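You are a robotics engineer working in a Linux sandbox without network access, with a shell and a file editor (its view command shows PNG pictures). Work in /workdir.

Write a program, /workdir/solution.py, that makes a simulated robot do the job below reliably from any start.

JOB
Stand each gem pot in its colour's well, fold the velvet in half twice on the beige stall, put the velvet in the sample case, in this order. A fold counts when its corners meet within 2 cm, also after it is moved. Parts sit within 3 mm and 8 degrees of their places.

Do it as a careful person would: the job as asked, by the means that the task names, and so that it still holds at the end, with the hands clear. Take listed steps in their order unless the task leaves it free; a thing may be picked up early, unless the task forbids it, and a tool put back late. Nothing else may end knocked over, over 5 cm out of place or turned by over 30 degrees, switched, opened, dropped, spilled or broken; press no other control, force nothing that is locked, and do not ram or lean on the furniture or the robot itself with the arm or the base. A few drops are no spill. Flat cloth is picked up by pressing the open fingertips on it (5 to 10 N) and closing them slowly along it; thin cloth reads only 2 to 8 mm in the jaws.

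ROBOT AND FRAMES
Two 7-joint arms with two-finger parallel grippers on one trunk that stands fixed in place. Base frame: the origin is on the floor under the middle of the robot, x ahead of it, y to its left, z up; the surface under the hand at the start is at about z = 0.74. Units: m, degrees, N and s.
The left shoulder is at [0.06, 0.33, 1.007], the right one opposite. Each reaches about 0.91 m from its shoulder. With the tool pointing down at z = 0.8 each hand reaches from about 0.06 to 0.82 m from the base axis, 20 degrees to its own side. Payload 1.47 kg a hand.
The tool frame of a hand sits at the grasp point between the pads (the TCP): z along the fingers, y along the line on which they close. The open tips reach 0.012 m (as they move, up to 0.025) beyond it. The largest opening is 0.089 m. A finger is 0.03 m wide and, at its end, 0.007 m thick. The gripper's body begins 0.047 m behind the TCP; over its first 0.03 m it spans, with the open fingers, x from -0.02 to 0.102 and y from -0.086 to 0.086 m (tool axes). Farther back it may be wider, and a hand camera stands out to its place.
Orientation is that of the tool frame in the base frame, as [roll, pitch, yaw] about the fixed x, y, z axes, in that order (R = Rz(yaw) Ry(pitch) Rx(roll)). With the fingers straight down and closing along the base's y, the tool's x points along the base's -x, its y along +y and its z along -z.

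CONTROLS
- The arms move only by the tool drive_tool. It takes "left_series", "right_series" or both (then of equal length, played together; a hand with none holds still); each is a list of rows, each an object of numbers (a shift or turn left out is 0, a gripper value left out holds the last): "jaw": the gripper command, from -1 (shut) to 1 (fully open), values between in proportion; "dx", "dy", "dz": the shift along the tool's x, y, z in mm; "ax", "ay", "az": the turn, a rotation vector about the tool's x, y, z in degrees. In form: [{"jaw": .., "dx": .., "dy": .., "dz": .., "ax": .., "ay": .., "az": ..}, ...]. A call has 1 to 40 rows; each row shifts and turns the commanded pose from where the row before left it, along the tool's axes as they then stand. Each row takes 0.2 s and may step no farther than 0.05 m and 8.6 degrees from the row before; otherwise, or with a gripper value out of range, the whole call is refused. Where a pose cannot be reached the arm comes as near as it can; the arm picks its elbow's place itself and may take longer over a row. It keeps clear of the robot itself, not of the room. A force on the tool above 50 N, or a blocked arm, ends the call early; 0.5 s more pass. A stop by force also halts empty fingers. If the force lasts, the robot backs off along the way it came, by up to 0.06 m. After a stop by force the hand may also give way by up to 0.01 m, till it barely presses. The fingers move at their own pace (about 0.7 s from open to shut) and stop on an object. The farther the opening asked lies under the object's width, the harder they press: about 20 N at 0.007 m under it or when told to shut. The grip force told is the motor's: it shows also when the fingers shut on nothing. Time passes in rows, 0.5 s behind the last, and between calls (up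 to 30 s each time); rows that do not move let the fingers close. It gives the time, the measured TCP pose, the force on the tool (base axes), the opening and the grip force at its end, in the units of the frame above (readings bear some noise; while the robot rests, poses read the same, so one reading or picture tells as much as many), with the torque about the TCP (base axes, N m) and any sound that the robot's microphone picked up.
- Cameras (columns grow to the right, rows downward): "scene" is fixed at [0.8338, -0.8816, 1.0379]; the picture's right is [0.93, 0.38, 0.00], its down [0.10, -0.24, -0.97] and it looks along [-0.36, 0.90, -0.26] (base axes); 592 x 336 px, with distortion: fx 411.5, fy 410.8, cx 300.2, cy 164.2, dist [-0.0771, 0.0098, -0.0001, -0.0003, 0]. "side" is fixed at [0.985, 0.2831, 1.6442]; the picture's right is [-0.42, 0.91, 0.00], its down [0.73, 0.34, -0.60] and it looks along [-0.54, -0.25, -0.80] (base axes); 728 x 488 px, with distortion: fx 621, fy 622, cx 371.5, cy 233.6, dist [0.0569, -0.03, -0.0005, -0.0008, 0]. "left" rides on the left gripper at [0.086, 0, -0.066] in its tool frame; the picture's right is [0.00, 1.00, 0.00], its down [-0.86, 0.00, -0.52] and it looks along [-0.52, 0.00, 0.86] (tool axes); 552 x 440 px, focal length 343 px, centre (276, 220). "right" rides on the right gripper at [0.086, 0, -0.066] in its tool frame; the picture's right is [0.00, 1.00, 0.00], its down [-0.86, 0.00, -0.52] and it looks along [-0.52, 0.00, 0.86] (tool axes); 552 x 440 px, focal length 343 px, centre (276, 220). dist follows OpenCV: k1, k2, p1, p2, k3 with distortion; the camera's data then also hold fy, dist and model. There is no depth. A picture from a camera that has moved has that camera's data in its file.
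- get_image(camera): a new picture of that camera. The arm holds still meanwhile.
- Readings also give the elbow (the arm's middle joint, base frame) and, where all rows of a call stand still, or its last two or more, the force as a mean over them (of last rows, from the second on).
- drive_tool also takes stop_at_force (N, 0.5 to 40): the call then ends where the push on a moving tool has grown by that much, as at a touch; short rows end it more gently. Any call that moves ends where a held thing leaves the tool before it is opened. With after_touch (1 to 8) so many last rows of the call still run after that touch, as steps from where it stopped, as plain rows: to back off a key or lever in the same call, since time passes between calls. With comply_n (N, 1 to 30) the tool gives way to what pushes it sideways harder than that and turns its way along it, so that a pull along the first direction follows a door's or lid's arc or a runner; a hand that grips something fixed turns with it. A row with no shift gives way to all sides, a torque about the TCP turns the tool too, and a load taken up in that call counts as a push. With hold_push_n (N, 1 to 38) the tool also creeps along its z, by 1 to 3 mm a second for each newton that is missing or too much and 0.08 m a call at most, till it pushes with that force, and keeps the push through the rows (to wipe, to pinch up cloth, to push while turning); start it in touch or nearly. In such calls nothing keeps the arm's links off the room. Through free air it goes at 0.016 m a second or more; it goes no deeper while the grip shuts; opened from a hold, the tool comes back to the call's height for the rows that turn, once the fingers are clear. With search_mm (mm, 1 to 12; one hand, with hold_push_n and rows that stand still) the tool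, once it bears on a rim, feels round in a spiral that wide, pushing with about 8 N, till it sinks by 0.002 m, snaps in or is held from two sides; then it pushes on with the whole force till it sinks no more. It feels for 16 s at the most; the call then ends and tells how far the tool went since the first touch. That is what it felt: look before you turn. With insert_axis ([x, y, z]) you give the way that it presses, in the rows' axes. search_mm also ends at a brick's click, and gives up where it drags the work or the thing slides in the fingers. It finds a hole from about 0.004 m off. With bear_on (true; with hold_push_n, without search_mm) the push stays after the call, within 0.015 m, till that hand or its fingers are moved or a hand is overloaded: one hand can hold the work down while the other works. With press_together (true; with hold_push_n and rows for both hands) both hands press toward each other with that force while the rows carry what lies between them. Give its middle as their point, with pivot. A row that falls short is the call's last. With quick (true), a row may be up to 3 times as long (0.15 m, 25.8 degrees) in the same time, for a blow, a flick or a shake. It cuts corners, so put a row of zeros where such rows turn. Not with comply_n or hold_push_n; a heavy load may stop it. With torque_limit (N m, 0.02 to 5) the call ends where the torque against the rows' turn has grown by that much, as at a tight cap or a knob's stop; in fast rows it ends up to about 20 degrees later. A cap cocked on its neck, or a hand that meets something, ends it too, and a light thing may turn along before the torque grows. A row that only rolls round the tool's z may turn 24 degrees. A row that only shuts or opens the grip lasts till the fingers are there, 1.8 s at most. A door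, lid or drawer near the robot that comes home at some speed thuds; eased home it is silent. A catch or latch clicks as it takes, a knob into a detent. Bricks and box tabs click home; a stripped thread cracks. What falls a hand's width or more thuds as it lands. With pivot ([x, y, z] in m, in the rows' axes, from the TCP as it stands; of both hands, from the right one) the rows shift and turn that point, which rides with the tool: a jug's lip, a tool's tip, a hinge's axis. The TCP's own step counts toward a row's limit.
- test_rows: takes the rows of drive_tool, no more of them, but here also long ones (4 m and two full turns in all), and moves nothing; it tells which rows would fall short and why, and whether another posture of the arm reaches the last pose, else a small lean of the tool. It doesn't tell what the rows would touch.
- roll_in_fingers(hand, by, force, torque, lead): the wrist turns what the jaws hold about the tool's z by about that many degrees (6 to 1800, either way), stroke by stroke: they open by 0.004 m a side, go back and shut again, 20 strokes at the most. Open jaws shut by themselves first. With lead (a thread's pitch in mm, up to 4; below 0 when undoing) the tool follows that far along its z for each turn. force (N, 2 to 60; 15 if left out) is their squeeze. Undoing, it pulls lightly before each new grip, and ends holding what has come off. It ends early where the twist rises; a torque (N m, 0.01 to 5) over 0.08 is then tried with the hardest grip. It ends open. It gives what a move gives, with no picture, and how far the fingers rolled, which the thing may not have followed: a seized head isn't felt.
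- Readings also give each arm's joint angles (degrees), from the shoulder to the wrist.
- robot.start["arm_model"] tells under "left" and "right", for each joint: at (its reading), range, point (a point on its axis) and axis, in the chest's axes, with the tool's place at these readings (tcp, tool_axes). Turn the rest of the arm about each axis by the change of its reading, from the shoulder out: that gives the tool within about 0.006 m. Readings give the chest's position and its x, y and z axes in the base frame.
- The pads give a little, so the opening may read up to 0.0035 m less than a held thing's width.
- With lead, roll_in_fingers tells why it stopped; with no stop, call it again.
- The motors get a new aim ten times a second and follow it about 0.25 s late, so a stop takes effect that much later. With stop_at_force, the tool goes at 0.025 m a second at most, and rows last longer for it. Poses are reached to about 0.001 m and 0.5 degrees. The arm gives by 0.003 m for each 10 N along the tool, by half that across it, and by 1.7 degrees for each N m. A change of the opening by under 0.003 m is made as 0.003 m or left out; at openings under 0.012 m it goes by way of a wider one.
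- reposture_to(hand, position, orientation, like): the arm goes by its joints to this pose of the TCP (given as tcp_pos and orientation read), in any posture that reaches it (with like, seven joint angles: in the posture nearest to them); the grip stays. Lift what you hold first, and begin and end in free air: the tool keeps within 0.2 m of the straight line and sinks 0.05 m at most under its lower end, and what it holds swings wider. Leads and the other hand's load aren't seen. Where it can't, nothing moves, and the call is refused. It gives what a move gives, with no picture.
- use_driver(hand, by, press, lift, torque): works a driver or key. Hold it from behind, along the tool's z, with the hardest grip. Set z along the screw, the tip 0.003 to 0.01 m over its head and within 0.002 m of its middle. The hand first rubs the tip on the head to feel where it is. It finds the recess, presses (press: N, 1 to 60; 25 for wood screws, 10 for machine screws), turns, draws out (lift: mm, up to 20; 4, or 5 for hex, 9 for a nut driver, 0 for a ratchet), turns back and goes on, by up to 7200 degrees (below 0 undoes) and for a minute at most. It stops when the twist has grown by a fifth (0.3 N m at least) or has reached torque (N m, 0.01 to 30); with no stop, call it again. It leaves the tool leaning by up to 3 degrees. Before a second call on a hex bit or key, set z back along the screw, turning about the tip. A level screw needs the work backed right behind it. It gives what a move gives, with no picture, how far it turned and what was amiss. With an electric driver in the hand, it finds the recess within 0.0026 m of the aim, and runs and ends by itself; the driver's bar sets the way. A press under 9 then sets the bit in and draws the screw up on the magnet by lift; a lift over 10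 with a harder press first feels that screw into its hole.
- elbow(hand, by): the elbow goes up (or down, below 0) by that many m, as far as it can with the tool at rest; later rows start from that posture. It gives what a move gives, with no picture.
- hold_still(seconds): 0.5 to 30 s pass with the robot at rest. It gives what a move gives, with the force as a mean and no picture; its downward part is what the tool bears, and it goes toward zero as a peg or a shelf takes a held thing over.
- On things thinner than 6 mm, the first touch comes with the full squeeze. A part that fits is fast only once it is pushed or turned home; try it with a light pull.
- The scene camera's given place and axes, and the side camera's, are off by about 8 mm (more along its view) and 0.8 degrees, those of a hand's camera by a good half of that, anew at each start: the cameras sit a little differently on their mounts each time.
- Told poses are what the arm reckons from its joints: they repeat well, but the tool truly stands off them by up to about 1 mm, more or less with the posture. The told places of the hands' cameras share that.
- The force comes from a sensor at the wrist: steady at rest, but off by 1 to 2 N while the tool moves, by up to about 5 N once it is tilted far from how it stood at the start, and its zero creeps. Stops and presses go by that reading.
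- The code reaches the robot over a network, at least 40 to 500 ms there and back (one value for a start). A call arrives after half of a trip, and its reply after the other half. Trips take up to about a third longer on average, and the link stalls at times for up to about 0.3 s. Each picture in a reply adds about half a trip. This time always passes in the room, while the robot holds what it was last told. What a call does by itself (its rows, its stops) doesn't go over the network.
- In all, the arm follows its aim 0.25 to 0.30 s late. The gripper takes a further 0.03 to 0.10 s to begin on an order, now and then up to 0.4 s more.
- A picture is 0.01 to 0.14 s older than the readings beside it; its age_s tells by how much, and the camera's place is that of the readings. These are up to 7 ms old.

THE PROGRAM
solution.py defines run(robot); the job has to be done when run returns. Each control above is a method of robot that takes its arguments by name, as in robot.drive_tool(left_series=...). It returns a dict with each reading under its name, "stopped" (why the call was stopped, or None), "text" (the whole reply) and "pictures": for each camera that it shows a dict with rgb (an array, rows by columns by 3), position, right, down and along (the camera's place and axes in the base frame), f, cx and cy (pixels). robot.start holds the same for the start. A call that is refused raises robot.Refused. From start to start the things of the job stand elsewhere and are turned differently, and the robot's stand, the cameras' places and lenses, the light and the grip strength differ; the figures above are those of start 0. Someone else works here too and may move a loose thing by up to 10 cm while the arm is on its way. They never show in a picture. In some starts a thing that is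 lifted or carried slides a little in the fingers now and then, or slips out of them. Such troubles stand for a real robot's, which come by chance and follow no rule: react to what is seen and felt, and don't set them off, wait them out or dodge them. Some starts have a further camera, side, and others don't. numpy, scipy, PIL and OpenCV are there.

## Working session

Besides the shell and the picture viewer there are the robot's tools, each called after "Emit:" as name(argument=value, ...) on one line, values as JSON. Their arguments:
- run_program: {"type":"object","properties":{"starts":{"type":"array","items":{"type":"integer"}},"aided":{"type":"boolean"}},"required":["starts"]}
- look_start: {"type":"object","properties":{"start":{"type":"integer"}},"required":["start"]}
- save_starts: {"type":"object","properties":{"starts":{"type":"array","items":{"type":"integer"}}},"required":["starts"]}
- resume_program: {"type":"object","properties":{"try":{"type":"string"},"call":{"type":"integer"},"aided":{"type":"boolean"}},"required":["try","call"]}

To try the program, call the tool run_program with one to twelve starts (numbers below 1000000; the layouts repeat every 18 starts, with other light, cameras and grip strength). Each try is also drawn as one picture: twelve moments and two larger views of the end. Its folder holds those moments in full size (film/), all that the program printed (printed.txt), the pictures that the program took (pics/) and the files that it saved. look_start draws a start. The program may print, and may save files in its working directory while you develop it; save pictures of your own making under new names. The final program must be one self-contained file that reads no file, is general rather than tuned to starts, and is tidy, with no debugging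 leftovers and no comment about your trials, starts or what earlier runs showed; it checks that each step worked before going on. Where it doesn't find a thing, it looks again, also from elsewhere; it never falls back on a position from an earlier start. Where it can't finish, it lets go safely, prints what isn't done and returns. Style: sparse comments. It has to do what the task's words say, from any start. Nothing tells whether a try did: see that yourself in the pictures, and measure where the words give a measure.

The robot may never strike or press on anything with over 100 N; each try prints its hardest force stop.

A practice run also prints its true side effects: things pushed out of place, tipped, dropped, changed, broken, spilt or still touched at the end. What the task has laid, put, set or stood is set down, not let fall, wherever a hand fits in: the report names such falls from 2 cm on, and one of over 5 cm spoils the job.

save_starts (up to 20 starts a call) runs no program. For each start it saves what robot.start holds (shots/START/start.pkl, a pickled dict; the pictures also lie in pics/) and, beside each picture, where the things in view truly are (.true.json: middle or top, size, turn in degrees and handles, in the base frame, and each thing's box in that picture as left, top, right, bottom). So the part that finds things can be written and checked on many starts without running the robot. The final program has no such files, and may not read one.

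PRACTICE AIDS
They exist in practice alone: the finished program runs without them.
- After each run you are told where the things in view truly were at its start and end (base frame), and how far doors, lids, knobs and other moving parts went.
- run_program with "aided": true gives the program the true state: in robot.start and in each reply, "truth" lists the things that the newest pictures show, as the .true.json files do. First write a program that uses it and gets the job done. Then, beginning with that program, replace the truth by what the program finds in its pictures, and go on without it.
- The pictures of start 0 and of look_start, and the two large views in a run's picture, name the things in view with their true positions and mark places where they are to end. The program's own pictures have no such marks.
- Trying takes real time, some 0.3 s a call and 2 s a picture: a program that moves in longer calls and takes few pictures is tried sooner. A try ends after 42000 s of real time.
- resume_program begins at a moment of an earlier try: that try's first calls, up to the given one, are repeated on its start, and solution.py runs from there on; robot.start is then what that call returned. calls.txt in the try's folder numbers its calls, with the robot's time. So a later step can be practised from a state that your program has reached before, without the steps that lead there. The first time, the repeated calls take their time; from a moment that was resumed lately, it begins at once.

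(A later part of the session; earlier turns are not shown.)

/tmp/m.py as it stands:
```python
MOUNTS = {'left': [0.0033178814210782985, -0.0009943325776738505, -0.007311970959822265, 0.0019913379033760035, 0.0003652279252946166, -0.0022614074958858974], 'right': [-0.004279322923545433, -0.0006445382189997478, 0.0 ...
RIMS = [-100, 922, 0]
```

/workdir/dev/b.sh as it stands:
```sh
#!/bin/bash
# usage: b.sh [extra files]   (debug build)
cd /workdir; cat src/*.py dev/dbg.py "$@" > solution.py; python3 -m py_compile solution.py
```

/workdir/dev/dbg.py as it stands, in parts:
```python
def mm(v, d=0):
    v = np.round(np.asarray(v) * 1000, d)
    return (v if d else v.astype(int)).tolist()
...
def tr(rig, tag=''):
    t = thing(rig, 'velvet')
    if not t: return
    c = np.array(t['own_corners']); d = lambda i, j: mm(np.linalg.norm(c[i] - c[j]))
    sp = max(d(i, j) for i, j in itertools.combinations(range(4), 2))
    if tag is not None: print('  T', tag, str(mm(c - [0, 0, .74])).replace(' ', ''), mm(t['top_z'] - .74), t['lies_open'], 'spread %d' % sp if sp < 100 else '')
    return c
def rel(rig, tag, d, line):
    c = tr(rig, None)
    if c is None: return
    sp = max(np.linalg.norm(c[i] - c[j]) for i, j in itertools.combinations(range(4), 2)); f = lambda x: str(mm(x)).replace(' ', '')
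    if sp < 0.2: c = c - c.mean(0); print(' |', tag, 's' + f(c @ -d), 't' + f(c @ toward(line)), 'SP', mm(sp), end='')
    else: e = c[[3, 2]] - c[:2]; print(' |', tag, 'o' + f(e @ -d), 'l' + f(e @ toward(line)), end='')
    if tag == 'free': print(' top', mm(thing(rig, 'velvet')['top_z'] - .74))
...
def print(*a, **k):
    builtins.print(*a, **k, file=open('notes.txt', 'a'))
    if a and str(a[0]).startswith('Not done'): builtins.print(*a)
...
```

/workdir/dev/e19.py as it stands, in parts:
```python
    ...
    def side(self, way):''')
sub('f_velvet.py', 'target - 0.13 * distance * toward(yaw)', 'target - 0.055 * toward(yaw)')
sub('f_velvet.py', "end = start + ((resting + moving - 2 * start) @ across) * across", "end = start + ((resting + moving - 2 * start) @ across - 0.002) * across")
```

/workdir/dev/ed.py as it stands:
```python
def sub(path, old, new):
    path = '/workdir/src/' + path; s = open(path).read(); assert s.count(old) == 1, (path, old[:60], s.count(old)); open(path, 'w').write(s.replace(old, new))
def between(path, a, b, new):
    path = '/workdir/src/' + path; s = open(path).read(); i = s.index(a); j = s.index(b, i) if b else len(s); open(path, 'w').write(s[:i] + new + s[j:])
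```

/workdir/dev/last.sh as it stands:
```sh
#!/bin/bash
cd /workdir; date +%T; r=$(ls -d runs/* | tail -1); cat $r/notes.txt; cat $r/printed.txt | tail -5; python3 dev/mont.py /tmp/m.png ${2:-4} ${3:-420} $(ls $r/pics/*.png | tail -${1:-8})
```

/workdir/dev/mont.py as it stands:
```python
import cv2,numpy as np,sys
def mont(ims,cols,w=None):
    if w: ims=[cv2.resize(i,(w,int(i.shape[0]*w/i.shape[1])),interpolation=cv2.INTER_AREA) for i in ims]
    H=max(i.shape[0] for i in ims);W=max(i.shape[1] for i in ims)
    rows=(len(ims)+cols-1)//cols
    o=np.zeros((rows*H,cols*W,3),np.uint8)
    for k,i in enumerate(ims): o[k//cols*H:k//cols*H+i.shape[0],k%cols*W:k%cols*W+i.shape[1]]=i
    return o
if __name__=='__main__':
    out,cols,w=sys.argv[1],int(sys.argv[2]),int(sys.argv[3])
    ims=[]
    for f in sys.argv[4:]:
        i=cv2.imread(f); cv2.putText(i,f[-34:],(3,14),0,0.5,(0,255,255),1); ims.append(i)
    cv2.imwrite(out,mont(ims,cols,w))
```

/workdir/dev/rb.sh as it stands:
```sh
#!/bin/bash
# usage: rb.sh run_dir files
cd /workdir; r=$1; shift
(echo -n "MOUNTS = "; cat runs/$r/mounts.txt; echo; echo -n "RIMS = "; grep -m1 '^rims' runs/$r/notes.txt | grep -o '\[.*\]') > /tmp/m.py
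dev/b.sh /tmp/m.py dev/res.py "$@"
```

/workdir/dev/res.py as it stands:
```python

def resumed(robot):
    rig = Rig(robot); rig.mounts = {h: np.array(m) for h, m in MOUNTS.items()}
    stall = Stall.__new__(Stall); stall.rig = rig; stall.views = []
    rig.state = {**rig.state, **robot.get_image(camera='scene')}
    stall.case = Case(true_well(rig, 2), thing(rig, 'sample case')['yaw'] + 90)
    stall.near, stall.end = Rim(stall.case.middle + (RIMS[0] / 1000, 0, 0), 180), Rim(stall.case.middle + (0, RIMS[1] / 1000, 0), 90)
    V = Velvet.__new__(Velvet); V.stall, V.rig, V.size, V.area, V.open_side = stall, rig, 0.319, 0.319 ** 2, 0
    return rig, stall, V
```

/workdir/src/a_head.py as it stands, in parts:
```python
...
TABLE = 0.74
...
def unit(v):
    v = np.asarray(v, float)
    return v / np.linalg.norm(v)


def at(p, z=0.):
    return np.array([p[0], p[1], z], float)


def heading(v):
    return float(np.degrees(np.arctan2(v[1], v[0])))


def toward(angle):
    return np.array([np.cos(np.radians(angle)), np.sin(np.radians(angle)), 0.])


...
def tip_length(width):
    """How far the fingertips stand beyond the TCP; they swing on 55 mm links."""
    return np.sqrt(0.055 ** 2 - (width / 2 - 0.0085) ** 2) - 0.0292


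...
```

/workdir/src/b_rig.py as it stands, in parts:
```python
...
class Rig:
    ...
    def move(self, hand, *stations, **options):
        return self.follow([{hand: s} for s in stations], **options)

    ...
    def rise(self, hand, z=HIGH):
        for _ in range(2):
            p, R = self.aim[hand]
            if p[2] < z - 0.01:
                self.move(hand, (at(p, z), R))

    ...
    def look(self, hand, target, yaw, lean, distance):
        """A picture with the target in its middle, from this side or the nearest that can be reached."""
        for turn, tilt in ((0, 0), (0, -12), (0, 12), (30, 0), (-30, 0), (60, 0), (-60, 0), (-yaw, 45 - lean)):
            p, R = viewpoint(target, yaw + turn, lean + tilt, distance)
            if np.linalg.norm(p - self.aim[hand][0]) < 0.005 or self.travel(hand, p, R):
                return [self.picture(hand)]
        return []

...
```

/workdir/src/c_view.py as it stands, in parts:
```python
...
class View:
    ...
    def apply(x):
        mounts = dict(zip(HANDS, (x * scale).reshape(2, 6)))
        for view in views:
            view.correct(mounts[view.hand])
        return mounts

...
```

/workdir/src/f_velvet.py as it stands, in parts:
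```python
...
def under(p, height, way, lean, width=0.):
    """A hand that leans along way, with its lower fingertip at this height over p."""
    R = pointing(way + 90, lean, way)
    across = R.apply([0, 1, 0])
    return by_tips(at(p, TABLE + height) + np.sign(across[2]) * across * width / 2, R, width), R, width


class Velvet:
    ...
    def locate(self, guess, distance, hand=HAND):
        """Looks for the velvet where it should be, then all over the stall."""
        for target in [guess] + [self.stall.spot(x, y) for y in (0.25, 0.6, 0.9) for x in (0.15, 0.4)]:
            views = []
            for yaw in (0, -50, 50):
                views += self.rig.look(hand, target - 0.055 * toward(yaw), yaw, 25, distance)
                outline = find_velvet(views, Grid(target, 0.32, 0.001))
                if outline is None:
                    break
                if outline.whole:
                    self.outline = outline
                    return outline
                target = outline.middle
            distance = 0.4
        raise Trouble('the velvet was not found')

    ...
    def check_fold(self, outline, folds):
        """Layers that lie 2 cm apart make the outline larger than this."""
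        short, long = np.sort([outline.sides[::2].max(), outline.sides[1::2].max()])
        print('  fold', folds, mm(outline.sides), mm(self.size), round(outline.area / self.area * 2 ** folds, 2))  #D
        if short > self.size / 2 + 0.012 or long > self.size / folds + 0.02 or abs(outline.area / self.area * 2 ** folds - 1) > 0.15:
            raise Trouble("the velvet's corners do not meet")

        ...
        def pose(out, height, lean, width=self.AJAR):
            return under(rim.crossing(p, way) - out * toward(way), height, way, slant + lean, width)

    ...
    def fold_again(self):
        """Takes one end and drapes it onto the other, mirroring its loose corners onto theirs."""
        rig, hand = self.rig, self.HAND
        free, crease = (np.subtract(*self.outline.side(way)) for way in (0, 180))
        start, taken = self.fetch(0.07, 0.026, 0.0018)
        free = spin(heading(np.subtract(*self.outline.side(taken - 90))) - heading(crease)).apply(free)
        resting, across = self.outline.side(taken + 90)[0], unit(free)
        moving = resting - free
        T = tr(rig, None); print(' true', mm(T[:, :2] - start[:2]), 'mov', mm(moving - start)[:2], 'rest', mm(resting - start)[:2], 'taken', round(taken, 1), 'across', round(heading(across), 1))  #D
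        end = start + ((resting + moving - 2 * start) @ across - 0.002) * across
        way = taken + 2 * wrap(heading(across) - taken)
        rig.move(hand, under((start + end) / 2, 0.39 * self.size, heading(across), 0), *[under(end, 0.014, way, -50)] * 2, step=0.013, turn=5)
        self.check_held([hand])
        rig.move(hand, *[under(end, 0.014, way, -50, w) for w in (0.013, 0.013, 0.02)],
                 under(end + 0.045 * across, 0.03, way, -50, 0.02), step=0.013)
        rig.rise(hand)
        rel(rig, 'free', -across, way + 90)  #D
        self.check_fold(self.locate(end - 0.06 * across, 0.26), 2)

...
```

View /tmp/m.png

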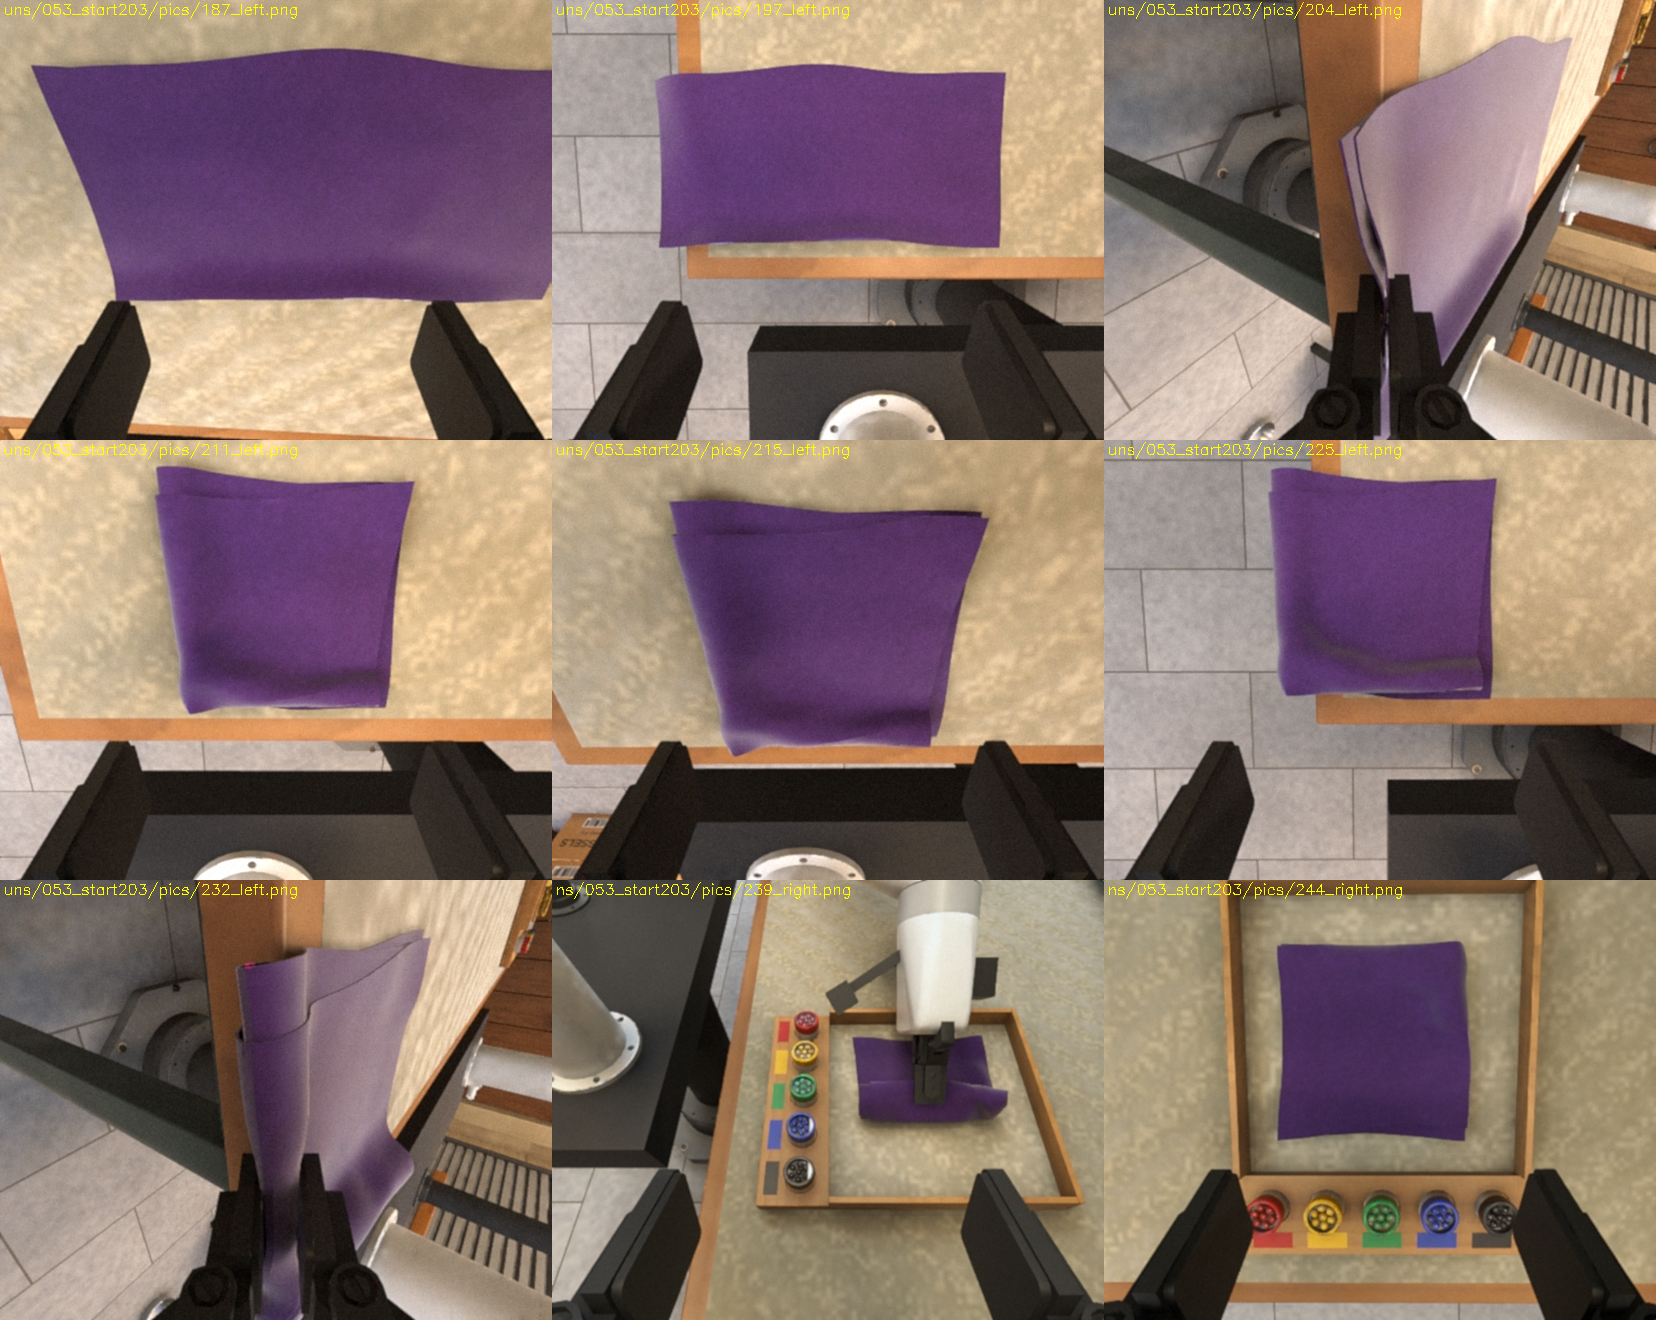

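```bash
cd /workdir && grep -n "left 16 \|left 3[0-9] " runs/053_start203/log.txt | tail -5; t=$(grep "left 16 " runs/053_start203/log.txt | head -1 | cut -d' ' -f1); grep -A2 " $t s" runs/053_start203/calls.txt; cat > dev/r11.py <<'E'

def run(robot):
    rig, stall, V = resumed(robot); hand = 'left'; rig.asked[hand] = 0
    p, R = rig.pose(hand); start = at(p + R.apply([0, 0, tip_length(0)]))
    def T():
        rig.state = {**rig.state, **robot.get_image(camera='right')}; return tr(rig, None)
    rig.look('right', start + (0, -0.25, 0.), 90, 75, 0.33)
    c = T(); moving, resting = at(c[0] + c[3]) / 2, at(c[1] + c[2]) / 2; across = unit(resting - moving); way = heading(across)
    end = start + ((resting + moving - 2 * start) @ across) * across; X = toward(way + 90)
    apex = under((start + end) / 2, 0.39 * V.size, way, 0)
    def go(name, path):
        print(name)
        rig.move(hand, apex, step=0.013, turn=5)
        for back, side, h, lean in path:
            q = end - back * across + side * X
            rig.move(hand, under(q, h, way, lean), step=0.013, turn=5)
            c = T(); d = c[[0, 3]] - at(q, TABLE + h)
            print('   ', mm(h), lean, 'A', mm([d[0] @ X, d[0] @ across, d[0][2]]), 'D', mm([d[1] @ X, d[1] @ across, d[1][2]]))
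        rel(rig, 'free', -across, way + 90)
    go('base', [(0.14 * t, 0, 0.014 + 0.11 * t, -50 * (1 - t)) for t in (1, 0.6, 0.4, 0.25, 0.12, 0)])
    go('bent', [(0.14 * t, 0, 0.014 + 0.11 * t, 25) for t in (0.6, 0.4, 0.25, 0.12, 0)] + [(0, 0, 0.014, -50)])
E
dev/rb.sh 053_start203 dev/r11.py
```

```text
97:394.7 left 30 [362, 423, 757] [2.2, 1.0, 0.2] 80 {'hold_push_n': 6}
104:422.1 left 16 [355, 547, 761] [0.5, -0.7, 2.4] 2 {}
105:430.6 left 33 [357, 227, 770] [-0.0, -0.5, -0.6] 2 {}
119:488.4 left 16 [344, 547, 759] [0.1, -0.6, 0.3] 11 {}
166 422.1 s drive_tool
167 422.7 s get_image
168 430.6 s drive_tool
```

Emit:
resume_program(try="053_start203", call=166, aided=true)

```text
start 203: the program ran to its end; ended at 470 s after 30 calls; force stops 0; side effects: viewing cloth is still touched; picture: runs/054_start203/film.png
truly, at the start (base frame, m): red gem pot middle [0.539, -0.222, 0.757], turned 74.0 degrees; yellow gem pot middle [0.559, -0.149, 0.757], turned -112.0 degrees; green gem pot middle [0.618, -0.131, 0.757], turned 157.0 degrees; blue gem pot middle [0.465, -0.108, 0.757], turned 157.0 degrees; black gem pot middle [0.389, -0.224, 0.757], turned -34.0 degrees; velvet middle [0.428, 0.125, 0.74], its own corners [[0.261, 0.292, 0.741], [0.264, -0.031, 0.741], [0.586, -0.035, 0.742], [0.584, 0.288, 0.741]], 100% lying open; beige stall top [0.585, -0.09, 0.74], turned -90.0 degrees; sample case top [0.48, -0.405, 0.746], turned -90.0 degrees; sample case middle [0.448, -0.405, 0.755], turned -90.0 degrees
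truly, at the end (base frame, m): red gem pot middle [0.337, -0.31, 0.763], turned 74.0 degrees; yellow gem pot middle [0.337, -0.358, 0.763], turned -112.0 degrees; green gem pot middle [0.337, -0.405, 0.763], turned 153.0 degrees; blue gem pot middle [0.336, -0.451, 0.763], turned 156.0 degrees; black gem pot middle [0.337, -0.499, 0.763], turned -34.0 degrees; velvet middle [0.35, 0.306, 0.746], its own corners [[0.426, 0.23, 0.764], [0.425, 0.236, 0.741], [0.425, 0.23, 0.742], [0.419, 0.225, 0.744]], 26% lying open; beige stall top [0.585, -0.09, 0.74], turned -90.0 degrees; sample case top [0.48, -0.405, 0.746], turned -90.0 degrees
```

```bash
cd /workdir && dev/last.sh 12 4 420
```

```text
13:40:36
base
    124 0 A [68, -4, 23] D [50, 37, 3]
    80 -20.0 A [69, 12, 18] D [46, 34, -18]
    58 -30.0 A [67, 20, 11] D [45, 32, -25]
    42 -37.5 A [68, 20, 13] D [39, 23, -36]
    27 -44.0 A [69, 22, 9] D [38, 9, -25]
   astray left [358, 230, 770] [0, 18, 10] 5.2
    14 -50 A [68, 7, 22] D [38, -8, -12]
 | free s[-5,9,14,-19] t[8,7,7,-22] SP 47 top 41
bent
    80 25 A [66, -23, 18] D [61, 18, 15]
    58 25 A [67, -16, 21] D [63, 13, 17]
    42 25 A [67, -14, 22] D [65, 10, 18]
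    27 25 A [67, -11, 24] D [62, 15, 18]
    14 25 A [67, 0, 27] D [63, 17, 19]
    14 -50 A [68, 20, 10] D [61, 25, -10]
 | free s[0,-6,0,5] t[2,1,1,-5] SP 24 top 30
```

View /tmp/m.png

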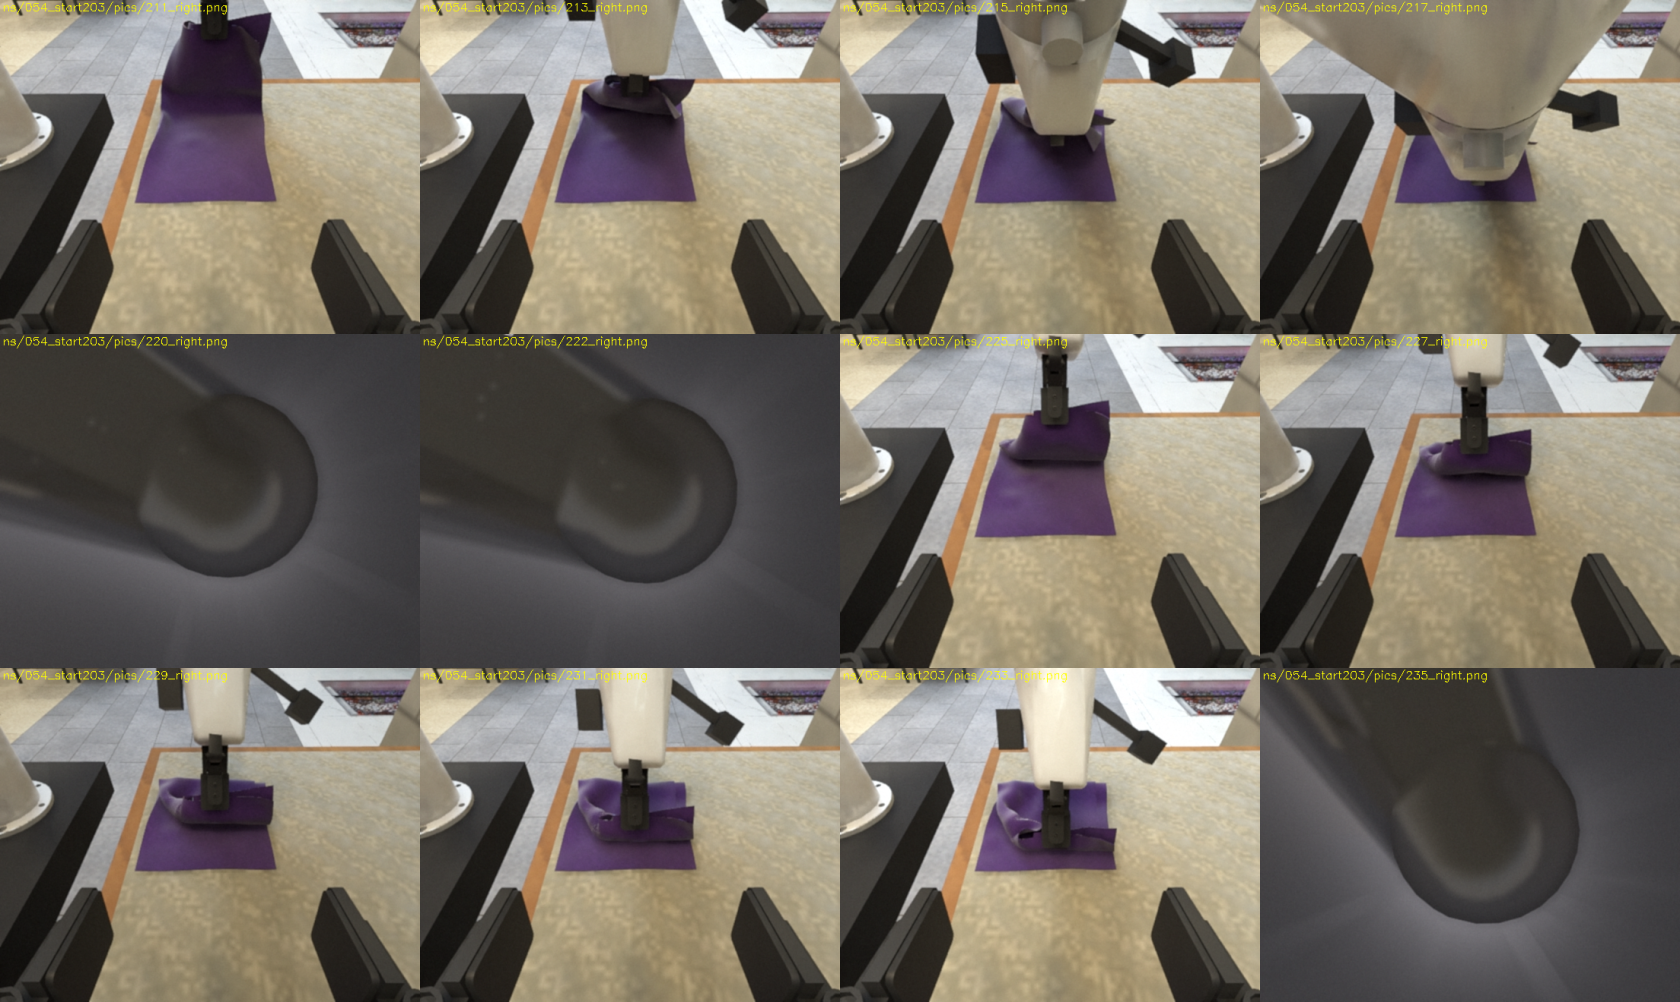

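```bash
cd /workdir && cat > dev/r11.py <<'E'

def run(robot):
    rig, stall, V = resumed(robot); hand = 'left'; rig.asked[hand] = 0
    p, R = rig.pose(hand); start = at(p + R.apply([0, 0, tip_length(0)]))
    def T():
        rig.state = {**rig.state, **robot.get_image(camera='right')}; return tr(rig, None)
    rig.look('right', start + (0.02, -0.26, 0.), 125, 80, 0.45)
    c = T(); moving, resting = at(c[0] + c[3]) / 2, at(c[1] + c[2]) / 2; across = unit(resting - moving); way = heading(across)
    end = start + ((resting + moving - 2 * start) @ across) * across; X = toward(way + 90)
    def go(name, path):
        print(name)
        for back, side, h, lean in path:
            q = end - back * across + side * X
            rig.move(hand, under(q, h, way, lean), step=0.013, turn=5)
            c = T(); d = c[[0, 3]] - at(q, TABLE + h)
            print('   ', mm(h), lean, 'A', mm([d[0] @ X, d[0] @ across, d[0][2]]), 'D', mm([d[1] @ X, d[1] @ across, d[1][2]]))
        rel(rig, 'free', -across, way + 90)
    L = 35
    go('bent', [(0.14, 0, 0.115, 55), (0.06, 0, 0.06, L), (0, 0, 0.022, L), (0, 0, 0.02, 0), (0, 0, 0.017, -25), (0, 0, 0.014, -50)])
    rig.move(hand, *[under(end, 0.014, way, -50, w) for w in (0.013, 0.013, 0.02)], under(end + 0.045 * across, 0.03, way, -50, 0.02), step=0.013)
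    rig.rise(hand); T()
    rel(rig, 'free', -across, way + 90)
    V.check_fold(V.locate(end - 0.06 * across, 0.26), 2)
E
dev/rb.sh 053_start203 dev/r11.py
```

```text
(no output)
```

Emit:
resume_program(try="053_start203", call=166, aided=true)

```text
start 203: the program ran to its end; ended at 460 s after 22 calls; force stops 0; side effects: none; picture: runs/055_start203/film.png
truly, at the start (base frame, m): red gem pot middle [0.539, -0.222, 0.757], turned 74.0 degrees; yellow gem pot middle [0.559, -0.149, 0.757], turned -112.0 degrees; green gem pot middle [0.618, -0.131, 0.757], turned 157.0 degrees; blue gem pot middle [0.465, -0.108, 0.757], turned 157.0 degrees; black gem pot middle [0.389, -0.224, 0.757], turned -34.0 degrees; velvet middle [0.428, 0.125, 0.74], its own corners [[0.261, 0.292, 0.741], [0.264, -0.031, 0.741], [0.586, -0.035, 0.742], [0.584, 0.288, 0.741]], 100% lying open; beige stall top [0.585, -0.09, 0.74], turned -90.0 degrees; sample case top [0.48, -0.405, 0.746], turned -90.0 degrees; sample case middle [0.448, -0.405, 0.755], turned -90.0 degrees
truly, at the end (base frame, m): red gem pot middle [0.337, -0.31, 0.763], turned 74.0 degrees; yellow gem pot middle [0.337, -0.358, 0.763], turned -112.0 degrees; green gem pot middle [0.337, -0.405, 0.763], turned 153.0 degrees; blue gem pot middle [0.336, -0.451, 0.763], turned 156.0 degrees; black gem pot middle [0.337, -0.499, 0.763], turned -34.0 degrees; velvet middle [0.349, 0.303, 0.744], its own corners [[0.427, 0.221, 0.747], [0.424, 0.231, 0.741], [0.424, 0.226, 0.742], [0.422, 0.222, 0.743]], 26% lying open; beige stall top [0.585, -0.09, 0.74], turned -90.0 degrees; sample case top [0.48, -0.405, 0.746], turned -90.0 degrees; bracelet roll middle [0.87, -0.09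, 0.776], turned -91.0 degrees
```

```bash
cd /workdir && dev/last.sh 8 4 480
```

```text
13:45:33
bent
    115 55 A [60, -35, -10] D [66, -20, 6]
    60 35 A [66, -28, 8] D [68, -13, 12]
    22 35 A [68, -16, 16] D [67, 2, 16]
    20 0 A [68, 6, 21] D [65, 19, 11]
    17 -25 A [68, 19, 13] D [60, 27, -2]
    14 -50 A [68, 26, 4] D [58, 27, -7]
 | free s[2,-6,0,3] t[3,1,1,-6] SP 19 top 28
 | free s[4,-6,-1,3] t[3,0,0,-2] SP 12 top 26
  fold 2 [155, 159, 163, 169] 319 1.0
```

View /tmp/m.png

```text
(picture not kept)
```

```bash
cd /workdir/dev && cat > e20.py <<'E'
from ed import *
sub('f_velvet.py', "@ across - 0.002) * across", "@ across - 0.009) * across")
sub('f_velvet.py', '''        rig.move(hand, under((start + end) / 2, 0.39 * self.size, heading(across), 0), *[under(end, 0.014, way, -50)] * 2, step=0.013, turn=5)
''', '''        # The hand leans ahead to the last: the bend at its tips keeps the loose corners from drooping.
        rig.move(hand, under((start + end) / 2, 0.36 * self.size, heading(across), 50), under(end, 0.022, way, 32),
                 *[under(end, 0.014, way, -50)] * 2, step=0.013, turn=5)
''')
E
python3 e20.py; sed -n '/def fold_again/,/def swing_round/p' ../src/f_velvet.py; cd ..; sed -n '148,158p' runs/053_start203/calls.txt; sed -n '92,97p' runs/053_start203/log.txt
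```

```text
    def fold_again(self):
        """Takes one end and drapes it onto the other, mirroring its loose corners onto theirs."""
        rig, hand = self.rig, self.HAND
        free, crease = (np.subtract(*self.outline.side(way)) for way in (0, 180))
        start, taken = self.fetch(0.07, 0.026, 0.0018)
        free = spin(heading(np.subtract(*self.outline.side(taken - 90))) - heading(crease)).apply(free)
        resting, across = self.outline.side(taken + 90)[0], unit(free)
        moving = resting - free
        T = tr(rig, None); print(' true', mm(T[:, :2] - start[:2]), 'mov', mm(moving - start)[:2], 'rest', mm(resting - start)[:2], 'taken', round(taken, 1), 'across', round(heading(across), 1))  #D
        end = start + ((resting + moving - 2 * start) @ across - 0.009) * across
        way = taken + 2 * wrap(heading(across) - taken)
        # The hand leans ahead to the last: the bend at its tips keeps the loose corners from drooping.
        rig.move(hand, under((start + end) / 2, 0.36 * self.size, heading(across), 50), under(end, 0.022, way, 32),
                 *[under(end, 0.014, way, -50)] * 2, step=0.013, turn=5)
        self.check_held([hand])
        rig.move(hand, *[under(end, 0.014, way, -50, w) for w in (0.013, 0.013, 0.02)],
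                 under(end + 0.045 * across, 0.03, way, -50, 0.02), step=0.013)
        rig.rise(hand)
        rel(rig, 'free', -across, way + 90)  #D
        self.check_fold(self.locate(end - 0.06 * across, 0.26), 2)

    def swing_round(self, tips, way):
148 375.4 s reposture_to
149 377.4 s drive_tool
150 377.9 s get_image
151 380.4 s reposture_to
152 380.9 s get_image
153 383.5 s drive_tool
154 385.2 s drive_tool
155 387.6 s drive_tool
156 394.7 s drive_tool
157 396.6 s drive_tool
158 398.3 s drive_tool
371.2 left 2 [406, 304, 871] [-0.0, -0.1, 0.7] 40 {}
377.4 left 2 [461, 170, 972] [-0.4, -0.2, -0.2] 89 {}
383.5 left 6 [543, 213, 772] [-0.6, 0.0, 0.1] 80 {}
385.2 left 3 [544, 213, 759] [0.6, -0.2, 0.0] 80 {}
387.6 left 6 [545, 213, 757] [1.5, -0.6, -1.9] 80 {'hold_push_n': 6}
394.7 left 30 [362, 423, 757] [2.2, 1.0, 0.2] 80 {'hold_push_n': 6}
```

View /workdir/runs/055_start203/pics/228_left.png

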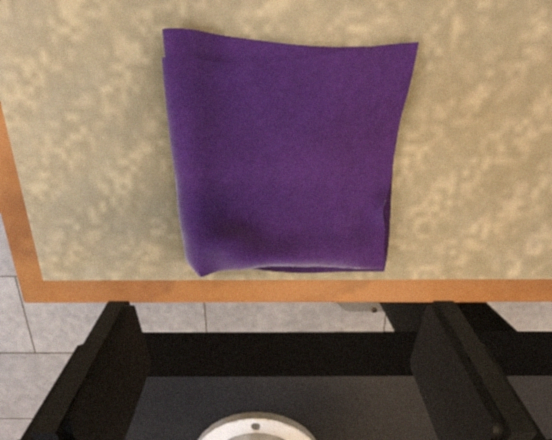

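```bash
cd /workdir/dev && python3 - <<'E'
from ed import *
sub('f_velvet.py', 'target - 0.055 * toward(yaw)', 'target - 0.155 * distance * toward(yaw)')
E
./b.sh
```

```text
(no output)
```

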